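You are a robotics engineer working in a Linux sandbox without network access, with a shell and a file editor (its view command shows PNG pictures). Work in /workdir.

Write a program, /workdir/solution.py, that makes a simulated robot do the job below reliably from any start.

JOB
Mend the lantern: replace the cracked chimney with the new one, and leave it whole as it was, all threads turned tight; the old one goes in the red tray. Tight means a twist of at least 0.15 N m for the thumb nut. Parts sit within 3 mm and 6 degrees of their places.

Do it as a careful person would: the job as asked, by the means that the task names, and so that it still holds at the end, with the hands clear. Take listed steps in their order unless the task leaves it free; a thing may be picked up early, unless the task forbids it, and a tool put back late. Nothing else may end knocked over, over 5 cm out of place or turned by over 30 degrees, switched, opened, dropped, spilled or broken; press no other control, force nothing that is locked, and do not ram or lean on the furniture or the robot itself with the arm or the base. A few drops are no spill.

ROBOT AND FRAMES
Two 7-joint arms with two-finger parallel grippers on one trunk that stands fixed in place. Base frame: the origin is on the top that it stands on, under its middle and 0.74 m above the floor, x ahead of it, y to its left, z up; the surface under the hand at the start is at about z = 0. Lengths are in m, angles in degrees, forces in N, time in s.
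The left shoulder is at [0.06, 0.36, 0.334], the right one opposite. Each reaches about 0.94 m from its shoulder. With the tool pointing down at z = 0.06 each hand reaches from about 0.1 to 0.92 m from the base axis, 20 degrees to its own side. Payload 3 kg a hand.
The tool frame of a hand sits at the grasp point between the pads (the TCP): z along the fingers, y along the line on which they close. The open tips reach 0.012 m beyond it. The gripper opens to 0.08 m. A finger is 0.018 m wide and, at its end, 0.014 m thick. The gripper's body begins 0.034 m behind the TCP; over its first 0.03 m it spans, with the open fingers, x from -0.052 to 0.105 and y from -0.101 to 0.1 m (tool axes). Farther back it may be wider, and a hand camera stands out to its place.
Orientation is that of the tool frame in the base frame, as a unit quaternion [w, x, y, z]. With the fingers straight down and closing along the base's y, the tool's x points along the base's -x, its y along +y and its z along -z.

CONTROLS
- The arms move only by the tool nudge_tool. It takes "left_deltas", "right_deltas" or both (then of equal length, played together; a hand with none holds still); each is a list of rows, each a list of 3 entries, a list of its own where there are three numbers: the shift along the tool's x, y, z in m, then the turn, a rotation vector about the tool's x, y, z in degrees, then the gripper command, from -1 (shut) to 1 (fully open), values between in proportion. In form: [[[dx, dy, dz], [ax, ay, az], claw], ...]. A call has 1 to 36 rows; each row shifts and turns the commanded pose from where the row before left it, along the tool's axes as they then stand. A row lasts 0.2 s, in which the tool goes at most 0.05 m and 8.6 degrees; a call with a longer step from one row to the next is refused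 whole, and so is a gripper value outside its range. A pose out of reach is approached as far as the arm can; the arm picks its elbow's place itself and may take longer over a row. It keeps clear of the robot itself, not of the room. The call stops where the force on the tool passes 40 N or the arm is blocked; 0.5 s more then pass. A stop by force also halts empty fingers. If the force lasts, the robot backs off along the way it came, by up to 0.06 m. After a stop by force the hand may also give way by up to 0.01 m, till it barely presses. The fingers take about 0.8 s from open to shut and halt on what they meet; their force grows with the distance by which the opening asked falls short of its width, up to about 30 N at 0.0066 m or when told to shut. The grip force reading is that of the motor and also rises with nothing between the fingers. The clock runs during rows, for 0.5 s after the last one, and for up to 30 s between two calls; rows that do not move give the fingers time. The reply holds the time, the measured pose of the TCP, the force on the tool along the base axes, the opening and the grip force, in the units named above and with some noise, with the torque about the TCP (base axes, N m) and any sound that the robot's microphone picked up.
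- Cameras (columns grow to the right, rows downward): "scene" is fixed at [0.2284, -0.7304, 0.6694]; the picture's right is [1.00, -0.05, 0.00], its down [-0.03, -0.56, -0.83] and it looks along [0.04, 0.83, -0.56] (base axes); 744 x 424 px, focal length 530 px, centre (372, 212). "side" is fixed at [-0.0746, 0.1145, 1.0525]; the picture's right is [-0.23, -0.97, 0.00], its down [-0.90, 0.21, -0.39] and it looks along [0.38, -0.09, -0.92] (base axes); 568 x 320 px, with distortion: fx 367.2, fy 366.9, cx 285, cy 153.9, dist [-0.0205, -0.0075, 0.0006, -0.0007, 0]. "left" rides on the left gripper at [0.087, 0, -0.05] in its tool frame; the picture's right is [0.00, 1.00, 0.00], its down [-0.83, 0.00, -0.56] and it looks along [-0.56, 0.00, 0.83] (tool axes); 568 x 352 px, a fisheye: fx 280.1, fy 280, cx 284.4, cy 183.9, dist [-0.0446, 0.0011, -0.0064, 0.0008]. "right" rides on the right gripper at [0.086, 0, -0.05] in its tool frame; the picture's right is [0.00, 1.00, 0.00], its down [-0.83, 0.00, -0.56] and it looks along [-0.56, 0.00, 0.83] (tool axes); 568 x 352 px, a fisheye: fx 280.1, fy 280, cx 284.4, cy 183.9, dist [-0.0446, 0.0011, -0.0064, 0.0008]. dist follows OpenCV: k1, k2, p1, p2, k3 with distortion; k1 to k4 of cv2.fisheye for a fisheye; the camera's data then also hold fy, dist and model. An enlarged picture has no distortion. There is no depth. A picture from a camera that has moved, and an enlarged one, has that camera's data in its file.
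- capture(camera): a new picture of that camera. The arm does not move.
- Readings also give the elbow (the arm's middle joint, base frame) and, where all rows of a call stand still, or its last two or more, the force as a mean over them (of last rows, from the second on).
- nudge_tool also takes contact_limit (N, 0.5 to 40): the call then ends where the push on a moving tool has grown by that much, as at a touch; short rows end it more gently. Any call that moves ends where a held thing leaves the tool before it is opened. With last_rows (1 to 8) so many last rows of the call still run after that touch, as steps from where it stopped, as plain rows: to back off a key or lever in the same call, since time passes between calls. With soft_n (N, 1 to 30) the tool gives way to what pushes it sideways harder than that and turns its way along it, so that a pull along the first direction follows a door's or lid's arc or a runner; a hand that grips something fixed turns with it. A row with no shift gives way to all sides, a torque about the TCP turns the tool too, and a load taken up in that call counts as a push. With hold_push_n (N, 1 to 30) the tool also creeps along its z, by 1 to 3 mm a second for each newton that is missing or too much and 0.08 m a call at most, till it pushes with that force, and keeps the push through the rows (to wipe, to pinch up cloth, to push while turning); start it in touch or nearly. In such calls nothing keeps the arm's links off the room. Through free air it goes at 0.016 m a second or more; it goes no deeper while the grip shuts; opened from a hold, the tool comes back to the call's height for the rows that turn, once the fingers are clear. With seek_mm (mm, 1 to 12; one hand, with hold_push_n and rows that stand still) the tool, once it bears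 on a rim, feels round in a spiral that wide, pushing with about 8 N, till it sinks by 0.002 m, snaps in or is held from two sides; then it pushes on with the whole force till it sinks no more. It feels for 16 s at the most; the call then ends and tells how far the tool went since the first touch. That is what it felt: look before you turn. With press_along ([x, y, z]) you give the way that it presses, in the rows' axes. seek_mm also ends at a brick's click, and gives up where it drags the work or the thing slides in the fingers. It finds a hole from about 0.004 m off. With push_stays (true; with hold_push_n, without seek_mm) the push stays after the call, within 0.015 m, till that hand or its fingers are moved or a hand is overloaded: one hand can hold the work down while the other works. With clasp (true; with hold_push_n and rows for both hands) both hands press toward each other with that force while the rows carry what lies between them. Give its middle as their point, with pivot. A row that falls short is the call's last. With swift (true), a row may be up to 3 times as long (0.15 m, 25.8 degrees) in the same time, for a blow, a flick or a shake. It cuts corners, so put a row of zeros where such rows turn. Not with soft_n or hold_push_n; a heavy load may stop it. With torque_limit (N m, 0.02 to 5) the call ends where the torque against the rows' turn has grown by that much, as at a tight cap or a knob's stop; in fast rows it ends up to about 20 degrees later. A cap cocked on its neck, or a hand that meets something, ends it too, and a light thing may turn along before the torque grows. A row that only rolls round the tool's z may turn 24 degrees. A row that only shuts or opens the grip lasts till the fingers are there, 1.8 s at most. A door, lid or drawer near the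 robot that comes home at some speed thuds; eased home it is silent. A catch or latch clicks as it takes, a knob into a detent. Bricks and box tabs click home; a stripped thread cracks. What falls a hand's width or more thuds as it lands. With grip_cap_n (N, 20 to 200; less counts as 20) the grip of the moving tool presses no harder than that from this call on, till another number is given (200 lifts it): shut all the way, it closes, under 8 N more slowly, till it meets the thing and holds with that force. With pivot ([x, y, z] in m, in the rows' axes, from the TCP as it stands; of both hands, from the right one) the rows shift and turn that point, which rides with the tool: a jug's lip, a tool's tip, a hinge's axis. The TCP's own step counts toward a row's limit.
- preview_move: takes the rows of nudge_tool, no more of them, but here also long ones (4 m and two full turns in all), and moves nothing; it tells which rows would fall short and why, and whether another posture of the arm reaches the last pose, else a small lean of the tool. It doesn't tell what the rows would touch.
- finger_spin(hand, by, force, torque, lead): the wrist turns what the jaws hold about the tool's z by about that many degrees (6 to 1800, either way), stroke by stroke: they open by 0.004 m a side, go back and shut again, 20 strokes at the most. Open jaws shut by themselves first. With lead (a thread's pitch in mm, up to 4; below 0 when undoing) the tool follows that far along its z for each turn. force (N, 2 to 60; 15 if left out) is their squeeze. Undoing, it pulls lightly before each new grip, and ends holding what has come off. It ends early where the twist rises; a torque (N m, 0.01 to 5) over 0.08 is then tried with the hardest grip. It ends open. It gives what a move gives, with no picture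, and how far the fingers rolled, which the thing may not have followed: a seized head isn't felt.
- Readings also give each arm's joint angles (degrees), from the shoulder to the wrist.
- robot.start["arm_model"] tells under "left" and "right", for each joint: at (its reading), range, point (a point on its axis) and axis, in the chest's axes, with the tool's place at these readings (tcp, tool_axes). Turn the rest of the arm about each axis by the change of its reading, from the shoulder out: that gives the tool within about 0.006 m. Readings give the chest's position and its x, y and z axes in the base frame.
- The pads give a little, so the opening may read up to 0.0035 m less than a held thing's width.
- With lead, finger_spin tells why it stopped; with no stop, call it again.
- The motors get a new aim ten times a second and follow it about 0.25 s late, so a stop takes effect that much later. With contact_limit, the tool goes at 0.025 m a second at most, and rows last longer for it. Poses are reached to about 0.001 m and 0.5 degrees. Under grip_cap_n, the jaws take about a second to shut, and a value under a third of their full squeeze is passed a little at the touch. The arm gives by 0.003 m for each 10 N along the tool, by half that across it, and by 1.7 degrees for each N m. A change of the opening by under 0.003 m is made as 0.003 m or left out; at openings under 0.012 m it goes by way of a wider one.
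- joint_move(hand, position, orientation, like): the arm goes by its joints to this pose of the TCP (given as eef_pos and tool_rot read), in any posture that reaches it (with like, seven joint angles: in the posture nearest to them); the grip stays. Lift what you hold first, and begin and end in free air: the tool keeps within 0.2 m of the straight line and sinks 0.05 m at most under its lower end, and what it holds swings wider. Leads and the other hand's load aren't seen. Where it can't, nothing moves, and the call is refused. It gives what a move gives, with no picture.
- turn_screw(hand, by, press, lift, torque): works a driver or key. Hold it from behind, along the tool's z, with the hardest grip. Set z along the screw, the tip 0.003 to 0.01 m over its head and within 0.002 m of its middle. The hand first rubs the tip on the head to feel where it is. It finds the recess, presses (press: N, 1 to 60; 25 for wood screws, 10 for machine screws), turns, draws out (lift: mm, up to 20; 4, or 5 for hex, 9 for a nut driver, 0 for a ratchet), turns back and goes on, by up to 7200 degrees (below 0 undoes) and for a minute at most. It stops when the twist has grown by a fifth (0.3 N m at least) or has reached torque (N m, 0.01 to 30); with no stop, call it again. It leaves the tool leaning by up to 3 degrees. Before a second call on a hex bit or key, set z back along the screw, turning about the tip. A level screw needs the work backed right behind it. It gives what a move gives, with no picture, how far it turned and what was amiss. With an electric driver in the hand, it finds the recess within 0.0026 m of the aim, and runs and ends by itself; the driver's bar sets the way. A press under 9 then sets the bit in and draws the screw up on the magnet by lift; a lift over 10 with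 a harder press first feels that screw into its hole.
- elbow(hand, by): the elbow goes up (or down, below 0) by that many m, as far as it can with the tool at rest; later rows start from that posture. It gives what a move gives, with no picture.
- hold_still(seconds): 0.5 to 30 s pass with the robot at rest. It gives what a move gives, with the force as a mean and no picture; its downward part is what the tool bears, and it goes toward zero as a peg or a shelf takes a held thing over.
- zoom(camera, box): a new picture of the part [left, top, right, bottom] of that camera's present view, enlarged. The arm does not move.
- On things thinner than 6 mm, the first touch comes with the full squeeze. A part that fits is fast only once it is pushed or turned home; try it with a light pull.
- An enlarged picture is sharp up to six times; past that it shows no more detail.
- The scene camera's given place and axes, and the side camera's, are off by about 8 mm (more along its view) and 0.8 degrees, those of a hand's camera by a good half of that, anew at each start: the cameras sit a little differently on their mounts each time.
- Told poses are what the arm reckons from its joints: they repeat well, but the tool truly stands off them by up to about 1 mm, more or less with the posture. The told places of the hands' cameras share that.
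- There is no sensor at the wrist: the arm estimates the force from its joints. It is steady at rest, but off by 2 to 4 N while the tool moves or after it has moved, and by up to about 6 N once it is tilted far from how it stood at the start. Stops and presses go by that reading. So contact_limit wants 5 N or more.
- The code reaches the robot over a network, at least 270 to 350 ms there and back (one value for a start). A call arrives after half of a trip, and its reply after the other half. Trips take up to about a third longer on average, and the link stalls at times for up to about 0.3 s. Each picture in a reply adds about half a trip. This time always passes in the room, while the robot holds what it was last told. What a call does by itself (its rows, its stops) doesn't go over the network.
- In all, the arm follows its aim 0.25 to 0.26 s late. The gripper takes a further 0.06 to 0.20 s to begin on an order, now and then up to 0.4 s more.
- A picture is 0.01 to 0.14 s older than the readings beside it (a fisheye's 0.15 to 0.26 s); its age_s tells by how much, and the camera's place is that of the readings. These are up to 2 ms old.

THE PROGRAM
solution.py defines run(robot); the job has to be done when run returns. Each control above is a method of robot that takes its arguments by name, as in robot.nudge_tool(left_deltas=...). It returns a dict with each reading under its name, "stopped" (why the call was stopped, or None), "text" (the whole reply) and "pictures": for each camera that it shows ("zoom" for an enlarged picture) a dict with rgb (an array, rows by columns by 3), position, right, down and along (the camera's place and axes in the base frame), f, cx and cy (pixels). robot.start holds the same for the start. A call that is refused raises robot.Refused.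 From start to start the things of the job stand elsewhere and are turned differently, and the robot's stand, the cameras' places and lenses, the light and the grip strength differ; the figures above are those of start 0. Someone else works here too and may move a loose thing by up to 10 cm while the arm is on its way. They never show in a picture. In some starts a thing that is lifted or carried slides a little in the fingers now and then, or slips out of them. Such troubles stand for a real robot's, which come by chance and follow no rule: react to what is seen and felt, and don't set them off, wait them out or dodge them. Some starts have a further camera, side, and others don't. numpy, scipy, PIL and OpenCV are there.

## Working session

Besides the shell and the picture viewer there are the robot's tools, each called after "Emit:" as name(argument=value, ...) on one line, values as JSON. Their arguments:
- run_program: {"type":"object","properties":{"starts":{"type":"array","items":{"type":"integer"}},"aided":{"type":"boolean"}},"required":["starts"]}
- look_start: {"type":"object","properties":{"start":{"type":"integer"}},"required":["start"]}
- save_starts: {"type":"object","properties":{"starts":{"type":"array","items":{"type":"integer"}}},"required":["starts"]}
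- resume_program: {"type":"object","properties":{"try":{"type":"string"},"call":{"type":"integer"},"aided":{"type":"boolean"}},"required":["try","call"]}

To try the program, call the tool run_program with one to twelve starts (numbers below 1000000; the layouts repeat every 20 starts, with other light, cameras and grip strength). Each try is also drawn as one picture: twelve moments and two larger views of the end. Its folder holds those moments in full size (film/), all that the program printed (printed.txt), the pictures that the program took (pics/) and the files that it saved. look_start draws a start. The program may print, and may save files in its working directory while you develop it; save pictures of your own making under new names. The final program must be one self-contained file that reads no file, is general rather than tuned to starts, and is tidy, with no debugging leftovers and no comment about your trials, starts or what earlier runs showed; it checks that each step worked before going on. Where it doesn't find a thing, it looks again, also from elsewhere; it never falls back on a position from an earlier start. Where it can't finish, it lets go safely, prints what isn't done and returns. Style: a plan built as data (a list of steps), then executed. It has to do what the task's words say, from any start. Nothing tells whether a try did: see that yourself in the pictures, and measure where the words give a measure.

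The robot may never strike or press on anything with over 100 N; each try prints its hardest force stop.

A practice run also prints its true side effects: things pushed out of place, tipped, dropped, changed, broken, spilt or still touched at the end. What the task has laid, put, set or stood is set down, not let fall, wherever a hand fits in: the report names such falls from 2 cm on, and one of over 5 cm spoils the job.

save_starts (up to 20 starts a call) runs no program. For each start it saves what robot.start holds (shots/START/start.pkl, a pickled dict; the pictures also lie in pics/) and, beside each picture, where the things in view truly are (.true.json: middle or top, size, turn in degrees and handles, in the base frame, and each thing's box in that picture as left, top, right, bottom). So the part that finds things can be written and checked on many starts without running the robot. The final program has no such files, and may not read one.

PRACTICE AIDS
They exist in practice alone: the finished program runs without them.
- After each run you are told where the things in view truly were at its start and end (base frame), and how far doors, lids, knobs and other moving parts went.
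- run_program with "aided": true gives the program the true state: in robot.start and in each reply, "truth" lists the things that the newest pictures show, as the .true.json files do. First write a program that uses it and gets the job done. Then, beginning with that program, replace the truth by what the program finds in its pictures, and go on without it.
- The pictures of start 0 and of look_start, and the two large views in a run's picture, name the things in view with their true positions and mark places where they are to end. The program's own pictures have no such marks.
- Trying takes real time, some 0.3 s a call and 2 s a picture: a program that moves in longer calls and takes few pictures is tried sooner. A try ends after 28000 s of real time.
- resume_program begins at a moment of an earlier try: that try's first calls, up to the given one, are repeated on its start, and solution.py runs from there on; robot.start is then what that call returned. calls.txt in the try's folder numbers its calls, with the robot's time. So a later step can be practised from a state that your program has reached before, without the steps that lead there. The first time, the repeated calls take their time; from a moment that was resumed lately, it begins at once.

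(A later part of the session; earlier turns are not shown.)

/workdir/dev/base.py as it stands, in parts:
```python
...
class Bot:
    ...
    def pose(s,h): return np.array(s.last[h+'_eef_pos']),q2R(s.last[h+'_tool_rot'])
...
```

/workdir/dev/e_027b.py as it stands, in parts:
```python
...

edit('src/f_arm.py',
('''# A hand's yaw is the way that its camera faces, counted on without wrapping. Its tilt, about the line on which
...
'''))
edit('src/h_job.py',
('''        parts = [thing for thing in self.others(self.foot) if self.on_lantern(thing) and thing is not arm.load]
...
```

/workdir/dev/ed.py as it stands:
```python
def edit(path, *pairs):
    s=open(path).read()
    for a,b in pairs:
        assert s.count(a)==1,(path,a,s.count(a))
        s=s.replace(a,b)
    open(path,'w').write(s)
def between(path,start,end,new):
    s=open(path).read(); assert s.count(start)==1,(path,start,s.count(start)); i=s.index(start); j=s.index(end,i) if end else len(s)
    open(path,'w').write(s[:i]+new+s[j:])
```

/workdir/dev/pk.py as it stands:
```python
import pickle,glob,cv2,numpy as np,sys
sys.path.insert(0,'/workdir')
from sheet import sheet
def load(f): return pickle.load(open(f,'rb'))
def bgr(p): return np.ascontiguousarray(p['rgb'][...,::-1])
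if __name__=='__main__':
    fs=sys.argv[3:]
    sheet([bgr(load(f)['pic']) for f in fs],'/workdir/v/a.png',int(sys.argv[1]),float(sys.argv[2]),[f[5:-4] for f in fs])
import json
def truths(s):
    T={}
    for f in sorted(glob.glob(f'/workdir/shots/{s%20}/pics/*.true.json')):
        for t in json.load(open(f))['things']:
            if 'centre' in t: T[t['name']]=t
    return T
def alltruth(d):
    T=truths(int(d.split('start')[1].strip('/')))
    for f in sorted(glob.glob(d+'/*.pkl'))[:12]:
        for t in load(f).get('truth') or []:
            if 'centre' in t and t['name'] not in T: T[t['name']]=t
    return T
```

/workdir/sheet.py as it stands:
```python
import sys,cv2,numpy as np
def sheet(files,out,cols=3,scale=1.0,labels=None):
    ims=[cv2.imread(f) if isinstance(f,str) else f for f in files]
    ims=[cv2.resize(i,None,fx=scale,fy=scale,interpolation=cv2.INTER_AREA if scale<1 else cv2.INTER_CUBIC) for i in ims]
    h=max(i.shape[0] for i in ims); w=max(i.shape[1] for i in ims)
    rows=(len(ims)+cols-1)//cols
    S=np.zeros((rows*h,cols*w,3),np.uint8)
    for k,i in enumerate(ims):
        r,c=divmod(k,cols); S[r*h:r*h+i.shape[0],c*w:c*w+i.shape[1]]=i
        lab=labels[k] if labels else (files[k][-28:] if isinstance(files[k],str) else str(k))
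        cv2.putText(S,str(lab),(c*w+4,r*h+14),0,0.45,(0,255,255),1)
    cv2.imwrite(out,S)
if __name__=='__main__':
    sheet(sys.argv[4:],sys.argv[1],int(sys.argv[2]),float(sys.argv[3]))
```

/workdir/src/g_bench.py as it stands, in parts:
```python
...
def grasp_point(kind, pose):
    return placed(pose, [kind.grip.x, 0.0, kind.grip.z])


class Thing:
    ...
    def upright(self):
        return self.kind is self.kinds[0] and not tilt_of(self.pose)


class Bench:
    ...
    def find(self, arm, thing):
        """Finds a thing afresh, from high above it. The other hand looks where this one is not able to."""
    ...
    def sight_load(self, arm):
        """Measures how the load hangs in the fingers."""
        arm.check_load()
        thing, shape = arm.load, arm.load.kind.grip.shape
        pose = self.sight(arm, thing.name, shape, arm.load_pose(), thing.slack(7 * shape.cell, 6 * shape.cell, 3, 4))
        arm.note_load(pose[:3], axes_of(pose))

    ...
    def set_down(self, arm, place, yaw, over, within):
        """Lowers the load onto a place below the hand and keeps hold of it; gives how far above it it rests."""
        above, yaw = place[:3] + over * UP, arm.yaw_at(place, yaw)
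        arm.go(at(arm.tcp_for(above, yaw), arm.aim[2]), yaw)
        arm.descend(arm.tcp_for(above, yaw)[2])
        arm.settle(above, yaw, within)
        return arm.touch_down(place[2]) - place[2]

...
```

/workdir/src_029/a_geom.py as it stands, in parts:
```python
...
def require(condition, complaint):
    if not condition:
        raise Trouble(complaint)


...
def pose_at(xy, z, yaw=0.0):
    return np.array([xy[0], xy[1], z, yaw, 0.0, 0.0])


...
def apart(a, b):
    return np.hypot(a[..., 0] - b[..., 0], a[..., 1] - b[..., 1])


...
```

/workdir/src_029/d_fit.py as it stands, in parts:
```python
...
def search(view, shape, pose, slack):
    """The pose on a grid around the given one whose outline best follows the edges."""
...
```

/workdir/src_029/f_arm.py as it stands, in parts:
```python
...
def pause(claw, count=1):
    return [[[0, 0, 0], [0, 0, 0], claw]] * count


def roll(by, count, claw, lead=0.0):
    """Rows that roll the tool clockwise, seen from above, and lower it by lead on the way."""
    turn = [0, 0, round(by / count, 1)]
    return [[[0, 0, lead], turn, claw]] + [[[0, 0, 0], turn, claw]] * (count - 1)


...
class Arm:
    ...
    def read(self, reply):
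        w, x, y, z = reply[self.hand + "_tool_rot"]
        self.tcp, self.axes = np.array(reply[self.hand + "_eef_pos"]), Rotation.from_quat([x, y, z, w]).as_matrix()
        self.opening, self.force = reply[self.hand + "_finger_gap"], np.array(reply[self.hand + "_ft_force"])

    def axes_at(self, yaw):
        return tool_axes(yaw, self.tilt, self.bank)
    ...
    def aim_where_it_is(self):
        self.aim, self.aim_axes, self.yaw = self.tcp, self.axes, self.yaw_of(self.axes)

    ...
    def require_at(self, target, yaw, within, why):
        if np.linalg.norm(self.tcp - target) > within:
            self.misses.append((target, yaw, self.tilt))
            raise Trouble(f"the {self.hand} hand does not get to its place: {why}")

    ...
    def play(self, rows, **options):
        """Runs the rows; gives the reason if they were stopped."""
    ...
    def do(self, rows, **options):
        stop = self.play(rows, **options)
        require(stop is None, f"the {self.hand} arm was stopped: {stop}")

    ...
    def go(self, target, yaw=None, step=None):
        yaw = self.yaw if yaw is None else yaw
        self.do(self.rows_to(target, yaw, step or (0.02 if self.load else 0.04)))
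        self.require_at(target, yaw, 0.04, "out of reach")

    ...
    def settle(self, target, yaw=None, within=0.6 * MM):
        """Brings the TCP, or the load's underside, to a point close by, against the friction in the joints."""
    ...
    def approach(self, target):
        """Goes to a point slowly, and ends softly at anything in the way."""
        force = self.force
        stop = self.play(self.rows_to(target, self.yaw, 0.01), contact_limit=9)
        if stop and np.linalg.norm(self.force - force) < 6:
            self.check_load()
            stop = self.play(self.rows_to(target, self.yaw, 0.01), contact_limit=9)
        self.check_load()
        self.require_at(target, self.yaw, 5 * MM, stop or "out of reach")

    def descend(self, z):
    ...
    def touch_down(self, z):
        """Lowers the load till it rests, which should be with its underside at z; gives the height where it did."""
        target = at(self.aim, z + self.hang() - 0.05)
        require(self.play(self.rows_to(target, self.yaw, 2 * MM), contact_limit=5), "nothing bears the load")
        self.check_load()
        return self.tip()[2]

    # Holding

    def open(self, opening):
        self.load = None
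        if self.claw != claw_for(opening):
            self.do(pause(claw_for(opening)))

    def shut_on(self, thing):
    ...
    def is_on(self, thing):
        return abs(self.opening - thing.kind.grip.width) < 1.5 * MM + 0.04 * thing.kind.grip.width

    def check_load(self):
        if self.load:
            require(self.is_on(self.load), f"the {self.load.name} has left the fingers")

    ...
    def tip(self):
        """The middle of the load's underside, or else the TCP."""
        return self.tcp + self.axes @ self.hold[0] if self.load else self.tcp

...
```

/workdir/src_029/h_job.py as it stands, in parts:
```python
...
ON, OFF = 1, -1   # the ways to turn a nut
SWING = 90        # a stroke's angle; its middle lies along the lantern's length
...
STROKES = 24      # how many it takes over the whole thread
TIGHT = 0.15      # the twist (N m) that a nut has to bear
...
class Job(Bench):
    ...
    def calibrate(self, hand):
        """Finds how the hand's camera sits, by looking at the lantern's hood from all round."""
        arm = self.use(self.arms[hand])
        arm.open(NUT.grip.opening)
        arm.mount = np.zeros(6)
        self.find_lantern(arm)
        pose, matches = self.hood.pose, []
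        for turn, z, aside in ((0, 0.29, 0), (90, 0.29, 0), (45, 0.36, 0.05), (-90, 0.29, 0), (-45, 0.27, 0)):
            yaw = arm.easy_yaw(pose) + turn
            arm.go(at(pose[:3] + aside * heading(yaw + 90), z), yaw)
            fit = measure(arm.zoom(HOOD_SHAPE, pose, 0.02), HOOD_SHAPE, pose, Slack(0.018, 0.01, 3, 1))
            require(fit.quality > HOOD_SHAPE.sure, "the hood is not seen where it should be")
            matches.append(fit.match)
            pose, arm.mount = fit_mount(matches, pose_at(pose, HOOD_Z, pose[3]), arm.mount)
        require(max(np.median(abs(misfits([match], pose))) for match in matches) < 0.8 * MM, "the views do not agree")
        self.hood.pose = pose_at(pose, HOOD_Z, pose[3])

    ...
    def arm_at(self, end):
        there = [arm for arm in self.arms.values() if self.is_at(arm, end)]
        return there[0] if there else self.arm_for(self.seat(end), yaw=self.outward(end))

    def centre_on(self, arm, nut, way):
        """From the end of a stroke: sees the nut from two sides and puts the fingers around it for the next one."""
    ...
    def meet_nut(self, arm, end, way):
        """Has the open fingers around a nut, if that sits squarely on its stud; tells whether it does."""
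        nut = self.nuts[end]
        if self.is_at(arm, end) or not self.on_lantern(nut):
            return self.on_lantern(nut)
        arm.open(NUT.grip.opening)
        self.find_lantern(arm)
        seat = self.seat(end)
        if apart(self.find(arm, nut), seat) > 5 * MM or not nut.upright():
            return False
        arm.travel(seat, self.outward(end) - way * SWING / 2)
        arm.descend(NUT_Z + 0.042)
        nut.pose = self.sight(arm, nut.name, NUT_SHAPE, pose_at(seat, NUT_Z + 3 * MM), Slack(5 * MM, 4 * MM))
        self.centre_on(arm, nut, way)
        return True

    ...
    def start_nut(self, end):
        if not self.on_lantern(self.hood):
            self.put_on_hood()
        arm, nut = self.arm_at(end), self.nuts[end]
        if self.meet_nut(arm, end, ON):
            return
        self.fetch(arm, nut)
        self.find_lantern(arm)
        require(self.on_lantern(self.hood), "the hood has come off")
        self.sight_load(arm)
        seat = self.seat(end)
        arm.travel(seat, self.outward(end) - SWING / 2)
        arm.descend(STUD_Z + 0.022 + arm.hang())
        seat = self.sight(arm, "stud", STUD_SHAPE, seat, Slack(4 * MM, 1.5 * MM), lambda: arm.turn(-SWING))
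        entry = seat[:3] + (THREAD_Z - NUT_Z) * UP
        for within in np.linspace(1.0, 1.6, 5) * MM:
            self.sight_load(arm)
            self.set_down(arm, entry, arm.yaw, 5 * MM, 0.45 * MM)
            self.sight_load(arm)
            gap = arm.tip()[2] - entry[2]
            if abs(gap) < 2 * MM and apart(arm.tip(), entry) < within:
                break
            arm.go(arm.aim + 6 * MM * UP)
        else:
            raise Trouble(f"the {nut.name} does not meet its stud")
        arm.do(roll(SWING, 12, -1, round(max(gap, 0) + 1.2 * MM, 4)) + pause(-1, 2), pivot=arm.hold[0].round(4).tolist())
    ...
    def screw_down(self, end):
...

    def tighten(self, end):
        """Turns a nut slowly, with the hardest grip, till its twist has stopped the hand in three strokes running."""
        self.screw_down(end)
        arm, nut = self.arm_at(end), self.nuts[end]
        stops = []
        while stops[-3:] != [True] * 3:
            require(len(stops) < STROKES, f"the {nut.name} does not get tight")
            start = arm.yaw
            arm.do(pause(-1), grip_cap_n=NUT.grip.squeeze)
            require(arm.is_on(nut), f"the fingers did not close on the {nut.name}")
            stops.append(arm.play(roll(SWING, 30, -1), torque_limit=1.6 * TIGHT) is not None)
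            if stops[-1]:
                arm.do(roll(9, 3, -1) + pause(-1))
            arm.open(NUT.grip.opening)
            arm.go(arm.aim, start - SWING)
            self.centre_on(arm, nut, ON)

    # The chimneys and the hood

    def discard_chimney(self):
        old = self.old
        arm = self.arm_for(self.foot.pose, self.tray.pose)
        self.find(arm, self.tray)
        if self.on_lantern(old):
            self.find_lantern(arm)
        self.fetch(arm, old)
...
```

```bash
cd /workdir && cat > dev/finalz.py <<'EOF'
import re,sys,glob,numpy as np
def nums(s): return [float(x) for x in re.findall(r'-?\d+\.?\d*(?:e[-+]?\d+)?',s)]
for run in sys.argv[1:]:
  for d in sorted(glob.glob(f'runs/{run}_start*')):
    try: L=open(d+'/log.txt').read().split('\n')
    except: continue
    steps={}; cur=None
    for l in L:
        if '=====' in l: cur=l.split('===== ')[1]; steps[cur]=[]
        elif cur: steps[cur].append(l)
    for w in ('first','second'):
        def zs(k): return [nums(re.search(r'AGREED (\[[^]]*\])',l).group(1))[2] for l in steps.get(k,[]) if 'AGREED' in l]
        u=zs(f'unscrew the {w} thumb nut'); s=zs(f'screw the {w} thumb nut down'); t=zs(f'turn the {w} thumb nut tight'); st=zs(f'start the {w} thumb nut on its stud')
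        rows=[(re.search(r'stopped in row (\d+)',l).group(1) if 'stopped in row' in l else '-')+'/'+re.search(r'Tz (\S+)',l).group(1) for l in steps.get(f'turn the {w} thumb nut tight',[]) if 'torque_limit' in l]
        if u and t: print(d[5:].replace('_start','/'),w[0],'z0',u[0],'top',st[-1],'pairs',len(s),'end',np.mean(t[-3:]).round(1),'drop %.1f'%(st[-1]-np.mean(t[-3:])),' '.join(rows))
EOF
python3 dev/finalz.py 029 025
```

```text
029/64 f z0 146.6 top 153.0 pairs 14 end 146.7 drop 6.3 -/-0.16 8/-0.2 2/-0.09 10/0.02
029/64 s z0 145.9 top 152.1 pairs 10 end 146.2 drop 5.9 5/0.07 -/-0.06 -/0.0 18/-0.02 7/-0.11 5/0.17
029/65 f z0 146.2 top 151.9 pairs 10 end 146.3 drop 5.6 -/0.12 19/0.07 4/0.08 -/0.07 6/-0.18 6/-0.13 3/-0.25
029/65 s z0 146.3 top 152.2 pairs 10 end 146.3 drop 5.9 -/0.08 -/0.0 -/0.11 3/-0.17 5/-0.12 3/-0.31
029/66 f z0 146.6 top 152.7 pairs 11 end 147.0 drop 5.7 2/-0.01 2/-0.1 2/0.08
029/66 s z0 145.8 top 151.5 pairs 9 end 146.1 drop 5.4 3/-0.05 -/0.01 -/0.02 24/0.11 -/-0.14 29/0.02 3/-0.12 4/-0.18
029/67 f z0 145.6 top 152.0 pairs 9 end 146.0 drop 6.0 -/-0.02 -/0.12 -/0.07 -/0.09 6/0.04 25/0.02 7/-0.07
029/67 s z0 146.2 top 151.9 pairs 11 end 146.6 drop 5.3 29/-0.08 3/-0.26 4/-0.21
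029/68 f z0 145.7 top 151.4 pairs 9 end 145.6 drop 5.8 4/0.16 -/0.02 -/0.07 28/0.12 -/-0.06 3/0.11 16/-0.07 5/0.1
029/68 s z0 146.2 top 152.1 pairs 10 end 146.6 drop 5.5 23/0.11 -/-0.08 15/0.12 16/0.0 4/0.15
029/69 f z0 146.1 top 152.4 pairs 10 end 146.6 drop 5.8 -/0.07 3/-0.14 3/-0.23 5/-0.27
029/69 s z0 146.5 top 152.2 pairs 10 end 146.5 drop 5.7 -/-0.11 -/-0.18 30/-0.08 6/-0.21 2/-0.4
029/70 f z0 146.0 top 152.2 pairs 11 end 146.5 drop 5.7 -/0.31 3/0.34 4/0.18 3/-0.12
029/70 s z0 146.1 top 152.0 pairs 10 end 146.3 drop 5.7 -/0.01 -/-0.05 -/-0.02 5/-0.18 8/-0.29 2/-0.17
029/71 f z0 146.0 top 151.9 pairs 10 end 146.2 drop 5.7 -/-0.06 6/-0.04 24/0.14 29/-0.15
029/71 s z0 146.2 top 152.5 pairs 11 end 146.5 drop 6.0 -/0.23 3/-0.31 6/-0.23 7/-0.27
029/72 f z0 146.0 top 151.8 pairs 10 end 146.1 drop 5.7 -/-0.02 -/0.03 -/0.02 4/-0.18 6/-0.03 5/-0.06
029/72 s z0 146.3 top 152.2 pairs 10 end 146.4 drop 5.8 -/-0.09 -/0.0 -/0.01 4/-0.18 5/-0.31 -/0.11 7/-0.12 2/-0.09 3/-0.28
029/73 f z0 145.7 top 151.9 pairs 10 end 146.0 drop 5.9 -/-0.13 -/-0.01 27/0.16 3/-0.08 5/-0.28
029/73 s z0 146.1 top 151.9 pairs 10 end 146.3 drop 5.6 -/0.1 -/0.01 -/0.26 3/-0.01 5/0.02 5/0.0
029/74 f z0 146.0 top 152.0 pairs 10 end 147.0 drop 5.0 5/-0.07 8/0.17 8/0.17
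029/74 s z0 145.7 top 151.5 pairs 9 end 145.8 drop 5.7 -/-0.05 -/-0.04 -/0.07 6/0.19 21/0.03 -/0.2 3/-0.07 6/-0.34 3/-0.08
029/75 f z0 145.9 top 151.9 pairs 9 end 146.5 drop 5.4 -/0.0 20/0.1 14/0.1 28/0.09
029/75 s z0 146.5 top 152.3 pairs 10 end 146.6 drop 5.7 -/0.04 9/0.21 -/0.05 26/0.07 2/-0.17 8/-0.11
025/40 f z0 146.4 top 152.3 pairs 11 end 146.6 drop 5.7 -/-0.13 6/-0.2 3/-0.62
025/40 s z0 146.4 top 152.2 pairs 11 end 146.5 drop 5.7 30/0.08 3/-0.27
025/41 f z0 145.8 top 151.9 pairs 10 end 146.2 drop 5.7 -/0.04 -/0.03 29/-0.09 3/0.02
025/41 s z0 146.5 top 152.1 pairs 10 end 146.5 drop 5.6 -/0.05 -/-0.07 -/0.06 7/-0.1 3/-0.24
025/42 f z0 146.0 top 152.3 pairs 10 end 146.7 drop 5.6 -/-0.01 -/0.07 30/0.03 3/-0.11
025/42 s z0 145.9 top 151.7 pairs 9 end 146.0 drop 5.7 -/-0.15 -/-0.1 -/-0.12 4/-0.14 -/0.02 22/0.08 3/0.1
025/43 f z0 146.5 top 152.6 pairs 11 end 147.5 drop 5.1 -/0.15 3/0.01 5/-0.11 3/-0.29 5/-0.18
025/43 s z0 146.1 top 152.2 pairs 10 end 146.3 drop 5.9 -/0.07 -/0.06 -/0.25 4/0.21 2/-0.08
025/44 f z0 146.7 top 152.5 pairs 11 end 146.7 drop 5.8 -/0.17 4/0.04 7/0.05
025/44 s z0 146.2 top 151.9 pairs 10 end 146.2 drop 5.7 -/0.07 -/0.25 -/0.11 4/0.24 8/0.04
025/45 f z0 146.1 top 152.1 pairs 9 end 146.1 drop 6.0 -/-0.06 -/-0.1 -/-0.03 -/0.05 -/0.05 4/-0.12 6/-0.38
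025/45 s z0 146.1 top 152.2 pairs 10 end 146.3 drop 5.9 -/-0.17 -/-0.13 -/0.05 3/-0.1 3/-0.15
025/46 f z0 145.9 top 151.9 pairs 10 end 146.5 drop 5.4 6/0.12 -/0.01 -/0.16 23/0.04 3/-0.13
025/46 s z0 146.7 top 152.5 pairs 10 end 146.7 drop 5.8 -/0.03 -/-0.15 30/-0.24 3/-0.26
025/47 f z0 145.8 top 151.5 pairs 9 end 146.0 drop 5.5 -/-0.04 -/0.04 -/0.01 -/0.01 -/-0.03 -/0.0 11/-0.22 5/-0.12
025/47 s z0 145.9 top 151.9 pairs 10 end 146.2 drop 5.7 -/0.05 -/-0.04 30/0.3 3/0.16
025/48 f z0 145.4 top 151.1 pairs 9 end 145.6 drop 5.5 -/-0.14 16/0.01 -/0.01 -/-0.13 -/-0.02 13/-0.11 6/-0.11
025/48 s z0 146.3 top 152.2 pairs 11 end 146.5 drop 5.7 -/-0.01 7/-0.03 2/-0.33
025/49 f z0 146.3 top 152.3 pairs 10 end 146.7 drop 5.6 -/0.19 3/-0.19 5/-0.11 6/0.02 5/-0.12
025/49 s z0 146.6 top 152.4 pairs 11 end 146.7 drop 5.7 29/0.1 3/-0.02
025/50 f z0 145.5 top 151.7 pairs 9 end 145.9 drop 5.8 -/-0.12 -/0.03 3/-0.01 -/-0.06 -/-0.05 -/0.12 3/-0.2 3/-0.11
025/50 s z0 146.5 top 152.3 pairs 10 end 146.5 drop 5.8 -/0.08 -/0.04 -/0.22 3/-0.21 5/-0.12
025/51 f z0 146.4 top 152.0 pairs 10 end 146.2 drop 5.8 -/0.1 -/0.06 -/0.1 3/-0.12 6/-0.11
025/51 s z0 146.4 top 152.3 pairs 10 end 146.2 drop 6.1 -/-0.21 -/-0.04 -/0.03 2/-0.23 4/-0.28
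```

```bash
cd /workdir && cat dev/tight2.py; echo ----; cat dev/seq.py; echo ----; ls runs | cut -d_ -f1 | uniq -c | tr '\n' ' '; grep -l "err \[" runs/02*/log.txt | tr '\n' ' '
```

```text
import re,sys,glob; sys.path.insert(0,'/workdir/dev')
from pk import *
for d in sorted(glob.glob('/workdir/runs/'+sys.argv[1]+'*')):
    fits=[f for f in load(d+'/fits.pkl') if f.get('agreed') and f['shape']=='nut']
    byc={f['calls'][0]:f for f in fits}
    on=False; out=''; y0=None; last=None
    for l in open(d+'/log.txt'):
        if '=====' in l:
            on='tight' in l
            if on: out+='\n   '
            continue
        m=re.search(r' y([-\d.]+) ',l)
        if on and 'torque_limit' in l: out+=f" | {(last-float(m[1]))%360:.0f}{'T' if 'stopped' in l else ''}"
        if m: last=float(m[1])
        if on and 'AGREED' in l:
            f=byc[int(l.split()[0])]; out+=f" z{f['pose'][2]*1000:.1f}"+(f"@{f['truth'][3]:.0f}" if f['truth'] is not None else '')
    print(d[-7:],'\n'.join(x[:300] for x in out.split('\n')))
----
import re,sys,glob; sys.path.insert(0,'/workdir/dev')
from pk import *
w=lambda a:(a+180)%360-180
for d in sorted(glob.glob('/workdir/runs/'+sys.argv[1]+'*')):
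    fits=[f for f in load(d+'/fits.pkl') if f.get('agreed') and f['shape']=='nut' and f['truth'] is not None]
    for which in ('first','second'):
        s=[f for f in fits if which in f['step'] and not f['step'].startswith(('unscrew','lay'))]
        if not s: continue
        y=[f['truth'][3] for f in s]; n=sum(not f['step'].startswith('turn') for f in s)
        dd=[-(w(b-a+135)-135) for a,b in zip(y,y[1:])]
        print(d[-2:],which[0],f"y0={y[0]:.0f}",' '.join(f'{x:.0f}' for x in dd[:n-1]),'|',' '.join(f'{x:.0f}' for x in dd[n-1:n+9]),f'sum {sum(dd):.0f}')
----
      1 002       1 003       2 004       1 005       1 006       1 007       1 008       1 009       1 010       1 011       1 012       1 013       1 014       1 015       1 016       1 017      12 018       3 019       8 020       1 021      12 022       1 023       1 024      12 025      12 026       1 027      12 028      12 029       1 030       1 031       1 032       1 033       1 034 runs/020_start20/log.txt runs/020_start21/log.txt runs/020_start22/log.txt runs/020_start23/log.txt runs/020_start24/log.txt runs/020_start25/log.txt runs/020_start26/log.txt runs/020_start27/log.txt runs/022_start28/log.txt runs/022_start29/log.txt runs/022_start30/log.txt runs/022_start31/log.txt runs/022_start32/log.txt runs/022_start33/log.txt runs/022_start34/log.txt runs/022_start35/log.txt runs/022_start36/log.txt runs/022_start37/log.txt runs/022_start38/log.txt runs/022_start39/log.txt runs/024_start30/log.txt runs/025_start40/log.txt runs/025_start41/log.txt runs/025_start42/log.txt runs/025_start43/log.txt runs/025_start44/log.txt runs/025_start45/log.txt runs/025_start46/log.txt runs/025_start47/log.txt runs/025_start48/log.txt runs/025_start49/log.txt runs/025_start50/log.txt runs/025_start51/log.txt runs/026_start52/log.txt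 runs/026_start53/log.txt runs/026_start54/log.txt runs/026_start55/log.txt runs/026_start56/log.txt runs/026_start57/log.txt runs/026_start58/log.txt runs/026_start59/log.txt runs/026_start60/log.txt runs/026_start61/log.txt runs/026_start62/log.txt runs/026_start63/log.txt runs/028_start52/log.txt runs/028_start53/log.txt runs/028_start54/log.txt runs/028_start55/log.txt runs/028_start56/log.txt runs/028_start57/log.txt runs/028_start58/log.txt runs/028_start59/log.txt runs/028_start60/log.txt runs/028_start61/log.txt runs/028_start62/log.txt runs/028_start63/log.txt 
```

```bash
cd /workdir && python3 dev/tight2.py 028 | grep -v "^0*$" | grep -B1 "|" | grep -v "^--"; python3 dev/seq.py 028 | sed -E 's/( 1[5-9][0-9]){4,}/ .../' | head -20; python3 dev/tight2.py 025 | head -36
```

```text
start52 
    | 62T z146.7@-2 | 90 z146.3@-92 | 24T z146.4@-124 | 66T z146.3@160 | 6T z146.1@151
    z147.7@30 z146.5@-150 | 90 z146.5@120 | 10T z146.7@114 | 6T z146.4@115 | 2T z146.4@115
start53 
    | 90 z146.9@-112 | 90 z146.6@158 | 90 z146.2@69 | 90 z146.3@-21 | 90 z145.8@-111 | 6T z145.8@-122 | 14T z145.7@-125 | 15T z146.0@-125
    z147.1@-177 | 90 z146.8@95 | 58T z147.0@29 | 90 z146.5@-60 | 30T z146.4@-99 | 90 z146.3@170 | 68T z146.1@99 | 2T z146.1@94 | 4T z146.3@94
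start55 
    | 90 z147.0@-6 | 90 z146.7@-96 | 90 z146.3@175 | 13T z146.3@159 | 20T z146.4@159 | 1T z146.4@159
    z147.0@-116 | 90 z147.2@154 | 90 z146.7@63 | 89T z146.3@-28 | 0T z146.6@-29 | 90 z146.2@-32 | 0T z146.4@-32 | 0T z146.4@-32 | 0T z146.4@-33
start58 
    | 90 z146.6@-65 | 14T z146.7@-80 | 1T z146.8@-80 | 2T z146.6@-80
    z146.7@22 | 90T z146.8@-76 | 9T z146.6@-84 | 2T z146.9@-84
start60 
    | 34T z147.2@69 | 90 z147.1@-20 | 31T z146.7@-61 | 90 z146.6@-151 | 90 z146.2@119 | 89T z146.1@25 | 1T z146.2@22 | 3T z146.2@22
    z147.1@-15 | 90 z146.9@-101 | 90 z146.8@170 | 90 z146.6@81 | 90 z146.4@-8 | 90 z146.2@-98 | 14T z146.1@-117 | 3T z146.0@-117 | 1T z146.3@-118
start61 
    | 90 z146.4@163 | 90 z146.2@74 | 90 z146.1@-16 | 14T z145.8@-30 | 17T z146.0@-30 | 2T z145.9@-30
    z147.2@68 | 54T z147.0@7 | 90 z146.7@-83 | 90 z146.6@-170 | 29T z146.3@155 | 8T z146.4@150 | 13T z146.0@148
52 f y0=87 55 ... | -0 180 90 6 -1 -0 sum 2132
52 s y0=72 ... | 71 90 32 76 9 sum 2081
53 f y0=14 ... | 2 88 66 89 39 91 71 5 -0 sum 2080
53 s y0=160 ... | 89 90 89 90 90 11 3 -0 sum 2085
55 f y0=138 244 ... | 1 90 91 91 1 3 -0 -0 1 sum 2331
55 s y0=85 ... | 89 90 89 16 -0 -0 sum 2086
57 f y0=115 ... |  sum 1981
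58 f y0=29 131 53 ... | 4 98 8 -0 sum 2273
58 s y0=-152 ... | 88 15 -0 -0 sum 2088
60 f y0=166 ... | -0 86 89 89 89 90 19 -0 1 sum 2084
60 s y0=-69 -13 ... | 43 89 41 90 90 94 3 -0 sum 2069
61 f y0=71 ... | 1 61 90 87 35 5 2 sum 2083
61 s y0=-103 ... | 90 89 90 14 -0 -0 sum 2087
start40 
    | 89T z146.6@150 | 2T z146.4@149
    z146.7@86 | 89 z146.4@-2 | 14T z146.7@-15 | 4T z146.6@-15
start41 
    | 90 z147.0@164 | 90 z146.9@74 | 90 z146.6@-16 | 14T z146.5@-28 | 5T z146.5@-28
    z146.8@-111 | 90 z146.7@160 | 90 z146.3@71 | 84T z146.0@-19 | 6T z146.4@-24
start42 
    | 90 z146.7@-45 | 90 z146.7@-134 | 90 z146.4@136 | 10T z146.5@117 | 90 z146.2@27 | 64T z145.8@-45 | 3T z146.1@-52
    z147.0@-174 | 90 z147.0@96 | 90 z146.9@7 | 87T z146.7@-84 | 2T z146.4@-86
start43 
    | 90 z146.9@5 | 90 z146.8@-85 | 90 z146.4@-175 | 10T z146.2@171 | 2T z146.3@171
    z146.8@90 | 89 z146.9@5 | 6T z146.8@-5 | 10T z147.2@-5 z147.3@-5 z147.4@-6 z147.2@-6 | 4T z147.5@-6 | 11T z147.3@-6 z147.4@-6 z147.5@-6 z147.5@-6 z147.6@-6 z147.7@-6 z147.5@-7 z147.4@-7 z147.5@-7 z147.7@-7 z147.6@-7 z147.5@-7 z147.5@-7 z147.5@-7 z147.5@-7 z147.5@-7 z147.5@-7 z147.4@-7 z147.7@-7
start44 
    | 90 z146.9@144 | 90 z146.4@55 | 90 z146.3@-35 | 8T z146.2@-50 | 20T z146.2@-58
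    z147.0@58 | 90 z146.9@-32 | 9T z147.0@-47 | 16T z146.2@-50
start45 
    | 90 z146.7@81 | 90 z146.4@-9 | 90 z146.2@-99 | 4T z146.5@-101 | 6T z146.3@-102
    z146.9@-21 | 90 z147.3@-110 | 90 z146.8@161 | 90 z146.5@71 | 90 z146.1@-19 | 90 z146.0@-109 | 8T z146.2@-121 | 13T z146.0@-122
start46 
    | 90 z147.0@66 | 90 z146.6@-24 | 88T z146.7@-119 | 5T z146.7@-123
    z146.8@69 | 14T z146.9@46 | 90 z146.7@-44 | 90 z146.6@-134 | 66T z146.4@157 | 3T z146.4@155
start47 
    | 90 z146.6@-1 | 90 z146.4@-91 | 90T z146.0@170 | 5T z146.1@164
    z147.2@-89 | 90 z146.9@-179 | 90 z146.7@91 | 90 z146.4@1 | 90 z146.1@-89 | 90 z146.1@-179 | 90 z145.9@-165 | 29T z146.1@172 | 11T z146.0@165
start48 
    | 90 z146.6@168 | 15T z146.5@152 | 1T z146.4@152
    z146.7@102 | 90 z146.3@13 | 42T z146.3@-37 | 90 z146.1@-128 | 90 z145.9@141 | 90 z145.6@50 | 33T z145.5@5 | 11T z145.6@-1
start49 
    | 85T z146.7@175 | 2T z146.7@174
    z147.3@99 z147.2@-77 | 90 z146.9@-165 | 6T z147.0@-175 | 10T z147.0@-175 z146.5@-175 | 13T z146.8@-175 | 11T z146.9@-174
start50 
    | 90 z147.1@-150 | 90 z146.9@120 | 90 z146.6@31 | 6T z146.4@23 | 10T z146.6@23
    z146.8@-117 | 90 z146.8@153 | 90 z146.5@63 | 4T z146.4@50 | 90 z146.5@-40 | 90 z145.9@-130 | 90 z145.9@153 | 5T z145.8@147 | 6T z146.1@146
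start51 
    | 90 z146.9@42 | 90 z146.6@-48 | 90 z146.3@-137 | 2T z146.0@-145 | 10T z146.3@-146
    z146.9@136 | 90 z146.5@44 | 90 z146.5@-46 | 90 z146.3@-136 | 7T z146.1@-147 | 12T z146.2@-147
```

```bash
cd /workdir && cat > dev/tight3.py <<'EOF'
import re,sys,glob; sys.path.insert(0,'/workdir/dev')
from pk import *
w=lambda a:(a+180)%360-180
for d in sorted(glob.glob('/workdir/runs/'+sys.argv[1]+'*')):
    byc={f['calls'][0]:f for f in load(d+'/fits.pkl') if f.get('agreed') and f['shape']=='nut'}
    L=[l for l in open(d+'/log.txt') if 'FIT' not in l]
    out=''; lasty=None
    tz=lambda l: float(re.search(r'Tz (\S+)',l)[1]); yaw=lambda l: float(re.search(r' y([-\d.]+) ',l)[1])
    for i,l in enumerate(L):
        if '=====' in l and 'tight' in l: out+='\n   '
        if 'AGREED' in l and int(l.split()[0]) in byc and byc[int(l.split()[0])]['truth'] is not None: lasty=byc[int(l.split()[0])]['truth'][3]
        if 'torque_limit' in l:
            k=2 if 'stopped' in l else 1
            nxt=next(x for x in L[i:] if 'AGREED' in x); f=byc.get(int(nxt.split()[0]))
            tr='' if f is None or f['truth'] is None else f"({-w(f['truth'][3]-lasty):.0f})"
            out+=f" | {w(yaw(L[i-1])-yaw(L[i+k-1])):.0f}{'T' if k==2 else ''}{tr} {tz(L[i+k])-tz(L[i+k-1]):+.2f}"
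    if out: print(d[-2:],out)
EOF
python3 dev/tight3.py 028; python3 dev/tight3.py 029
```

```text
52 
    | 71T(71) +0.01 | 90(90) -0.01 | 32T(32) +0.03 | 75T(76) -0.16 | 14T(9) -0.34
    | 90(90) -0.14 | 18T(6) -0.20 | 15T(-1) -0.11 | 10T(-0) -0.05
53 
    | 90(89) +0.02 | 90(90) +0.01 | 90(89) +0.02 | 90(90) +0.00 | 90(90) -0.14 | 14T(11) -0.32 | 22T(3) -0.25 | 23T(-0) -0.23
    | 90(88) -0.09 | 66T(66) +0.03 | 90(89) -0.06 | 39T(39) +0.00 | 90(91) +0.01 | 76T(71) -0.11 | 10T(5) -0.23 | 13T(-0) -0.23
55 
    | 90(89) +0.01 | 90(90) -0.01 | 90(89) -0.09 | 22T(16) -0.34 | 28T(-0) -0.30 | 10T(-0) -0.04
    | 90(90) +0.01 | 90(91) +0.07 | 98T(91) -0.22 | 9T(1) -0.06 | 90(3) -0.39 | 9T(-0) -0.22 | 9T(-0) -0.34 | 9T(1) -0.23
58 
    | 90(88) -0.08 | 22T(15) -0.28 | 10T(-0) -0.05 | 11T(-0) +0.00
    | 98T(98) -0.16 | 17T(8) -0.46 | 10T(-0) +0.03
60 
    | 43T(43) -0.01 | 90(89) +0.01 | 40T(41) +0.02 | 90(90) +0.02 | 90(90) -0.01 | 97T(94) -0.23 | 9T(3) -0.19 | 11T(-0) -0.16
    | 90(86) +0.02 | 90(89) +0.01 | 90(89) +0.05 | 90(89) +0.00 | 90(90) -0.05 | 22T(19) -0.09 | 12T(-0) +0.06 | 10T(1) -0.06
61 
    | 90(90) +0.00 | 90(89) +0.01 | 90(90) -0.13 | 22T(14) -0.42 | 26T(-0) -0.29 | 10T(-0) +0.09
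    | 63T(61) +0.03 | 90(90) +0.18 | 90(87) -0.01 | 38T(35) -0.21 | 16T(5) -0.40 | 21T(2) -0.38
64 
    | 22T +0.02 | 90 -0.03 | 90 -0.01 | 57T +0.02 | 25T -0.11 | 19T -0.13
    | 90 +0.03 | 28T -0.32 | 10T +0.00 | 32T -0.28
65 
    | 90 +0.02 | 90 +0.01 | 89 -0.19 | 13T -0.30 | 21T -0.39 | 12T -0.05
    | 90 +0.01 | 62T +0.02 | 15T +0.02 | 90 +0.02 | 23T -0.27 | 22T -0.30 | 11T -0.03
66 
    | 14T +0.02 | 90 -0.02 | 90 +0.11 | 79T +0.04 | 90 +0.18 | 94T -0.24 | 11T -0.27 | 14T -0.28
    | 9T +0.03 | 9T -0.10 | 9T -0.15
67 
    | 92T -0.22 | 10T -0.44 | 16T -0.31
    | 90 +0.02 | 90 -0.03 | 90 -0.02 | 90 -0.05 | 22T +0.02 | 80T -0.16 | 22T -0.36
68 
    | 74T +0.02 | 90 +0.02 | 50T +0.01 | 53T +0.04 | 17T -0.25
    | 20T -0.01 | 90 +0.00 | 90 -0.03 | 91T +0.02 | 90 +0.03 | 11T +0.02 | 55T +0.12 | 21T -0.25
69 
    | 90 +0.03 | 90 +0.03 | 98T -0.18 | 22T -0.44 | 9T -0.07
    | 90 -0.10 | 12T -0.40 | 10T -0.27 | 18T -0.43
70 
    | 90 -0.02 | 90 +0.00 | 90 -0.06 | 18T -0.39 | 25T -0.33 | 10T -0.15
    | 90 -0.18 | 11T -0.46 | 16T -0.43 | 12T -0.19
71 
    | 90 -0.21 | 12T -0.34 | 19T -0.31 | 24T -0.30
    | 90 -0.10 | 24T +0.00 | 79T +0.02 | 92T +0.25
72 
    | 90 +0.05 | 90 -0.05 | 90 -0.08 | 17T -0.34 | 19T -0.30 | 90 -0.18 | 24T -0.21 | 10T -0.06 | 15T -0.19
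    | 90 -0.04 | 90 -0.01 | 90 -0.05 | 16T -0.30 | 20T -0.19 | 20T -0.29
73 
    | 90 +0.00 | 90 +0.02 | 89 -0.20 | 12T -0.38 | 18T -0.25 | 18T -0.33
    | 90 +0.02 | 90 +0.00 | 88T -0.04 | 13T -0.36 | 18T -0.24
74 
    | 90 -0.01 | 90 +0.07 | 90 +0.01 | 23T +0.03 | 70T +0.02 | 90 -0.14 | 13T -0.35 | 20T -0.33 | 11T -0.12
    | 18T +0.02 | 29T +0.03 | 28T +0.00
75 
    | 90 +0.01 | 32T +0.01 | 90 +0.01 | 83T -0.30 | 9T -0.09 | 26T -0.23
    | 90 -0.02 | 65T +0.02 | 49T +0.02 | 88T +0.03
```

```bash
cd /workdir && cat > dev/e_035.py <<'EOF'
import sys; sys.path.insert(0,'/workdir/dev')
from ed import *
edit('src/f_arm.py',
("""        self.opening, self.force = reply[self.hand + "_finger_gap"], np.array(reply[self.hand + "_ft_force"])
""","""        self.opening, self.force = reply[self.hand + "_finger_gap"], np.array(reply[self.hand + "_ft_force"])
        self.twist = reply[self.hand + "_wrist_torque"][2]
"""),
("""        self.require_at(target, self.yaw, 5 * MM, stop or "out of reach")
""","""        self.require_at(target, self.yaw, (5 if stop else 8) * MM, stop or "out of reach")
"""),
("""        return self.tip()[2]

    # Holding
""","""        return self.tip()[2]

    def feel_in(self):
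        \"\"\"Presses lightly and feels round with a load that may bear on a rim, till it has sunk into place.\"\"\"
        self.play(pause(self.claw, 2), hold_push_n=5, seek_mm=3)
        self.aim_where_it_is()

    # Holding
"""))
edit('src/h_job.py',
("""        if apart(self.find(arm, nut), seat) > 5 * MM or not nut.upright():
""","""        if apart(self.find(arm, nut), seat) > 5 * MM or not nut.upright() or nut.pose[2] > THREAD_Z + 3.5 * MM:
"""))
between('src/h_job.py',"        for within in np.linspace(1.0, 1.6, 5) * MM:","        arm.open(NUT.grip.opening)\n        arm.settle(grasp_point(NUT, nut.pose)",
"""        self.sight_load(arm)
        self.set_down(arm, entry, arm.yaw, 5 * MM, 0.45 * MM)
        arm.feel_in()
        self.sight_load(arm)
        require(abs(arm.tip()[2] - entry[2]) < 2 * MM and apart(arm.tip(), entry) < 0.01, f"the {nut.name} does not meet its stud")
        arm.do(roll(SWING, 12, -1, 1.2 * MM) + pause(-1, 2), pivot=arm.hold[0].round(4).tolist())
        arm.check_load()
        nut.pose = pose_at(arm.tip(), entry[2])
""")
between('src/h_job.py',"    def tighten(self, end):","    # The chimneys and the hood",
'''    def strain_nut(self, arm, nut):
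        """One slow stroke that ends where the nut resists; gives the twist that the nut bore at its end.

        The twist reads false while the arm moves, so it is taken at rest, as the drop when the fingers let go.
        """
        start = arm.yaw
        arm.do(pause(-1), grip_cap_n=NUT.grip.squeeze)
        require(arm.is_on(nut), f"the fingers did not close on the {nut.name}")
        if arm.play(roll(SWING, 30, -1), torque_limit=1.6 * TIGHT):
            arm.do(roll(max(9, 18 - (start - arm.yaw)), 5, -1) + pause(-1))
        gripped = arm.twist
        arm.open(NUT.grip.opening)
        twist = gripped - arm.twist
        arm.go(arm.aim, start - SWING)
        self.centre_on(arm, nut, ON)
        return twist

    def tighten(self, end):
        """Turns a nut on till it has twice borne half as much again as the twist asked for."""
        self.screw_down(end)
        arm, nut = self.arm_at(end), self.nuts[end]
        twists = []
        while sum(twist > 1.5 * TIGHT for twist in twists) < 2:
            require(len(twists) < STROKES, f"the {nut.name} does not get tight")
            twists.append(self.strain_nut(arm, nut))
        print(f"The {nut.name} bears {max(twists):.2f} N m.")

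''')
EOF
cat dev/ed.py; python3 dev/e_035.py && sed -n '/def start_nut/,/# The chimneys/p' src/h_job.py && ./build.sh
```

```text
def edit(path, *pairs):
    s=open(path).read()
    for a,b in pairs:
        assert s.count(a)==1,(path,a,s.count(a))
        s=s.replace(a,b)
    open(path,'w').write(s)
def between(path,start,end,new):
    s=open(path).read(); assert s.count(start)==1,(path,start,s.count(start)); i=s.index(start); j=s.index(end,i) if end else len(s)
    open(path,'w').write(s[:i]+new+s[j:])
    def start_nut(self, end):
        if not self.on_lantern(self.hood):
            self.put_on_hood()
        arm, nut = self.arm_at(end), self.nuts[end]
        if self.meet_nut(arm, end, ON):
            return
        self.fetch(arm, nut)
        self.find_lantern(arm)
        require(self.on_lantern(self.hood), "the hood has come off")
        self.sight_load(arm)
        seat = self.seat(end)
        arm.travel(seat, self.outward(end) - SWING / 2)
        arm.descend(STUD_Z + 0.022 + arm.hang())
        seat = self.sight(arm, "stud", STUD_SHAPE, seat, Slack(4 * MM, 1.5 * MM), lambda: arm.turn(-SWING))
        entry = seat[:3] + (THREAD_Z - NUT_Z) * UP
        self.sight_load(arm)
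        self.set_down(arm, entry, arm.yaw, 5 * MM, 0.45 * MM)
        arm.feel_in()
        self.sight_load(arm)
        require(abs(arm.tip()[2] - entry[2]) < 2 * MM and apart(arm.tip(), entry) < 0.01, f"the {nut.name} does not meet its stud")
        arm.do(roll(SWING, 12, -1, 1.2 * MM) + pause(-1, 2), pivot=arm.hold[0].round(4).tolist())
        arm.check_load()
        nut.pose = pose_at(arm.tip(), entry[2])
        arm.open(NUT.grip.opening)
        arm.settle(grasp_point(NUT, nut.pose), within=1.5 * MM)
        self.centre_on(arm, nut, ON)

    def screw_down(self, end):
        self.start_nut(end)
        arm, nut = self.arm_at(end), self.nuts[end]
        heights = [nut.pose[2]]
        while heights[-1] > NUT_Z + 5 * LEAD and (len(heights) < 6 or heights[-6] - heights[-1] > 4 * LEAD):
            heights.append(self.turn_nut(arm, nut, ON))
        if heights[-1] > THREAD_Z - MM:
            self.lift_nut(arm, nut)
        require(heights[-1] < NUT_Z + 2.5 * MM, f"the {nut.name} does not go down")

    def strain_nut(self, arm, nut):
        """One slow stroke that ends where the nut resists; gives the twist that the nut bore at its end.

        The twist reads false while the arm moves, so it is taken at rest, as the drop when the fingers let go.
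        """
        start = arm.yaw
        arm.do(pause(-1), grip_cap_n=NUT.grip.squeeze)
        require(arm.is_on(nut), f"the fingers did not close on the {nut.name}")
        if arm.play(roll(SWING, 30, -1), torque_limit=1.6 * TIGHT):
            arm.do(roll(max(9, 18 - (start - arm.yaw)), 5, -1) + pause(-1))
        gripped = arm.twist
        arm.open(NUT.grip.opening)
        twist = gripped - arm.twist
        arm.go(arm.aim, start - SWING)
        self.centre_on(arm, nut, ON)
        return twist

    def tighten(self, end):
        """Turns a nut on till it has twice borne half as much again as the twist asked for."""
        self.screw_down(end)
        arm, nut = self.arm_at(end), self.nuts[end]
        twists = []
        while sum(twist > 1.5 * TIGHT for twist in twists) < 2:
            require(len(twists) < STROKES, f"the {nut.name} does not get tight")
            twists.append(self.strain_nut(arm, nut))
        print(f"The {nut.name} bears {max(twists):.2f} N m.")

    # The chimneys and the hood
undefined colour in top
undefined z in top
undefined n in top
undefined v in top
1735 solution.py
```

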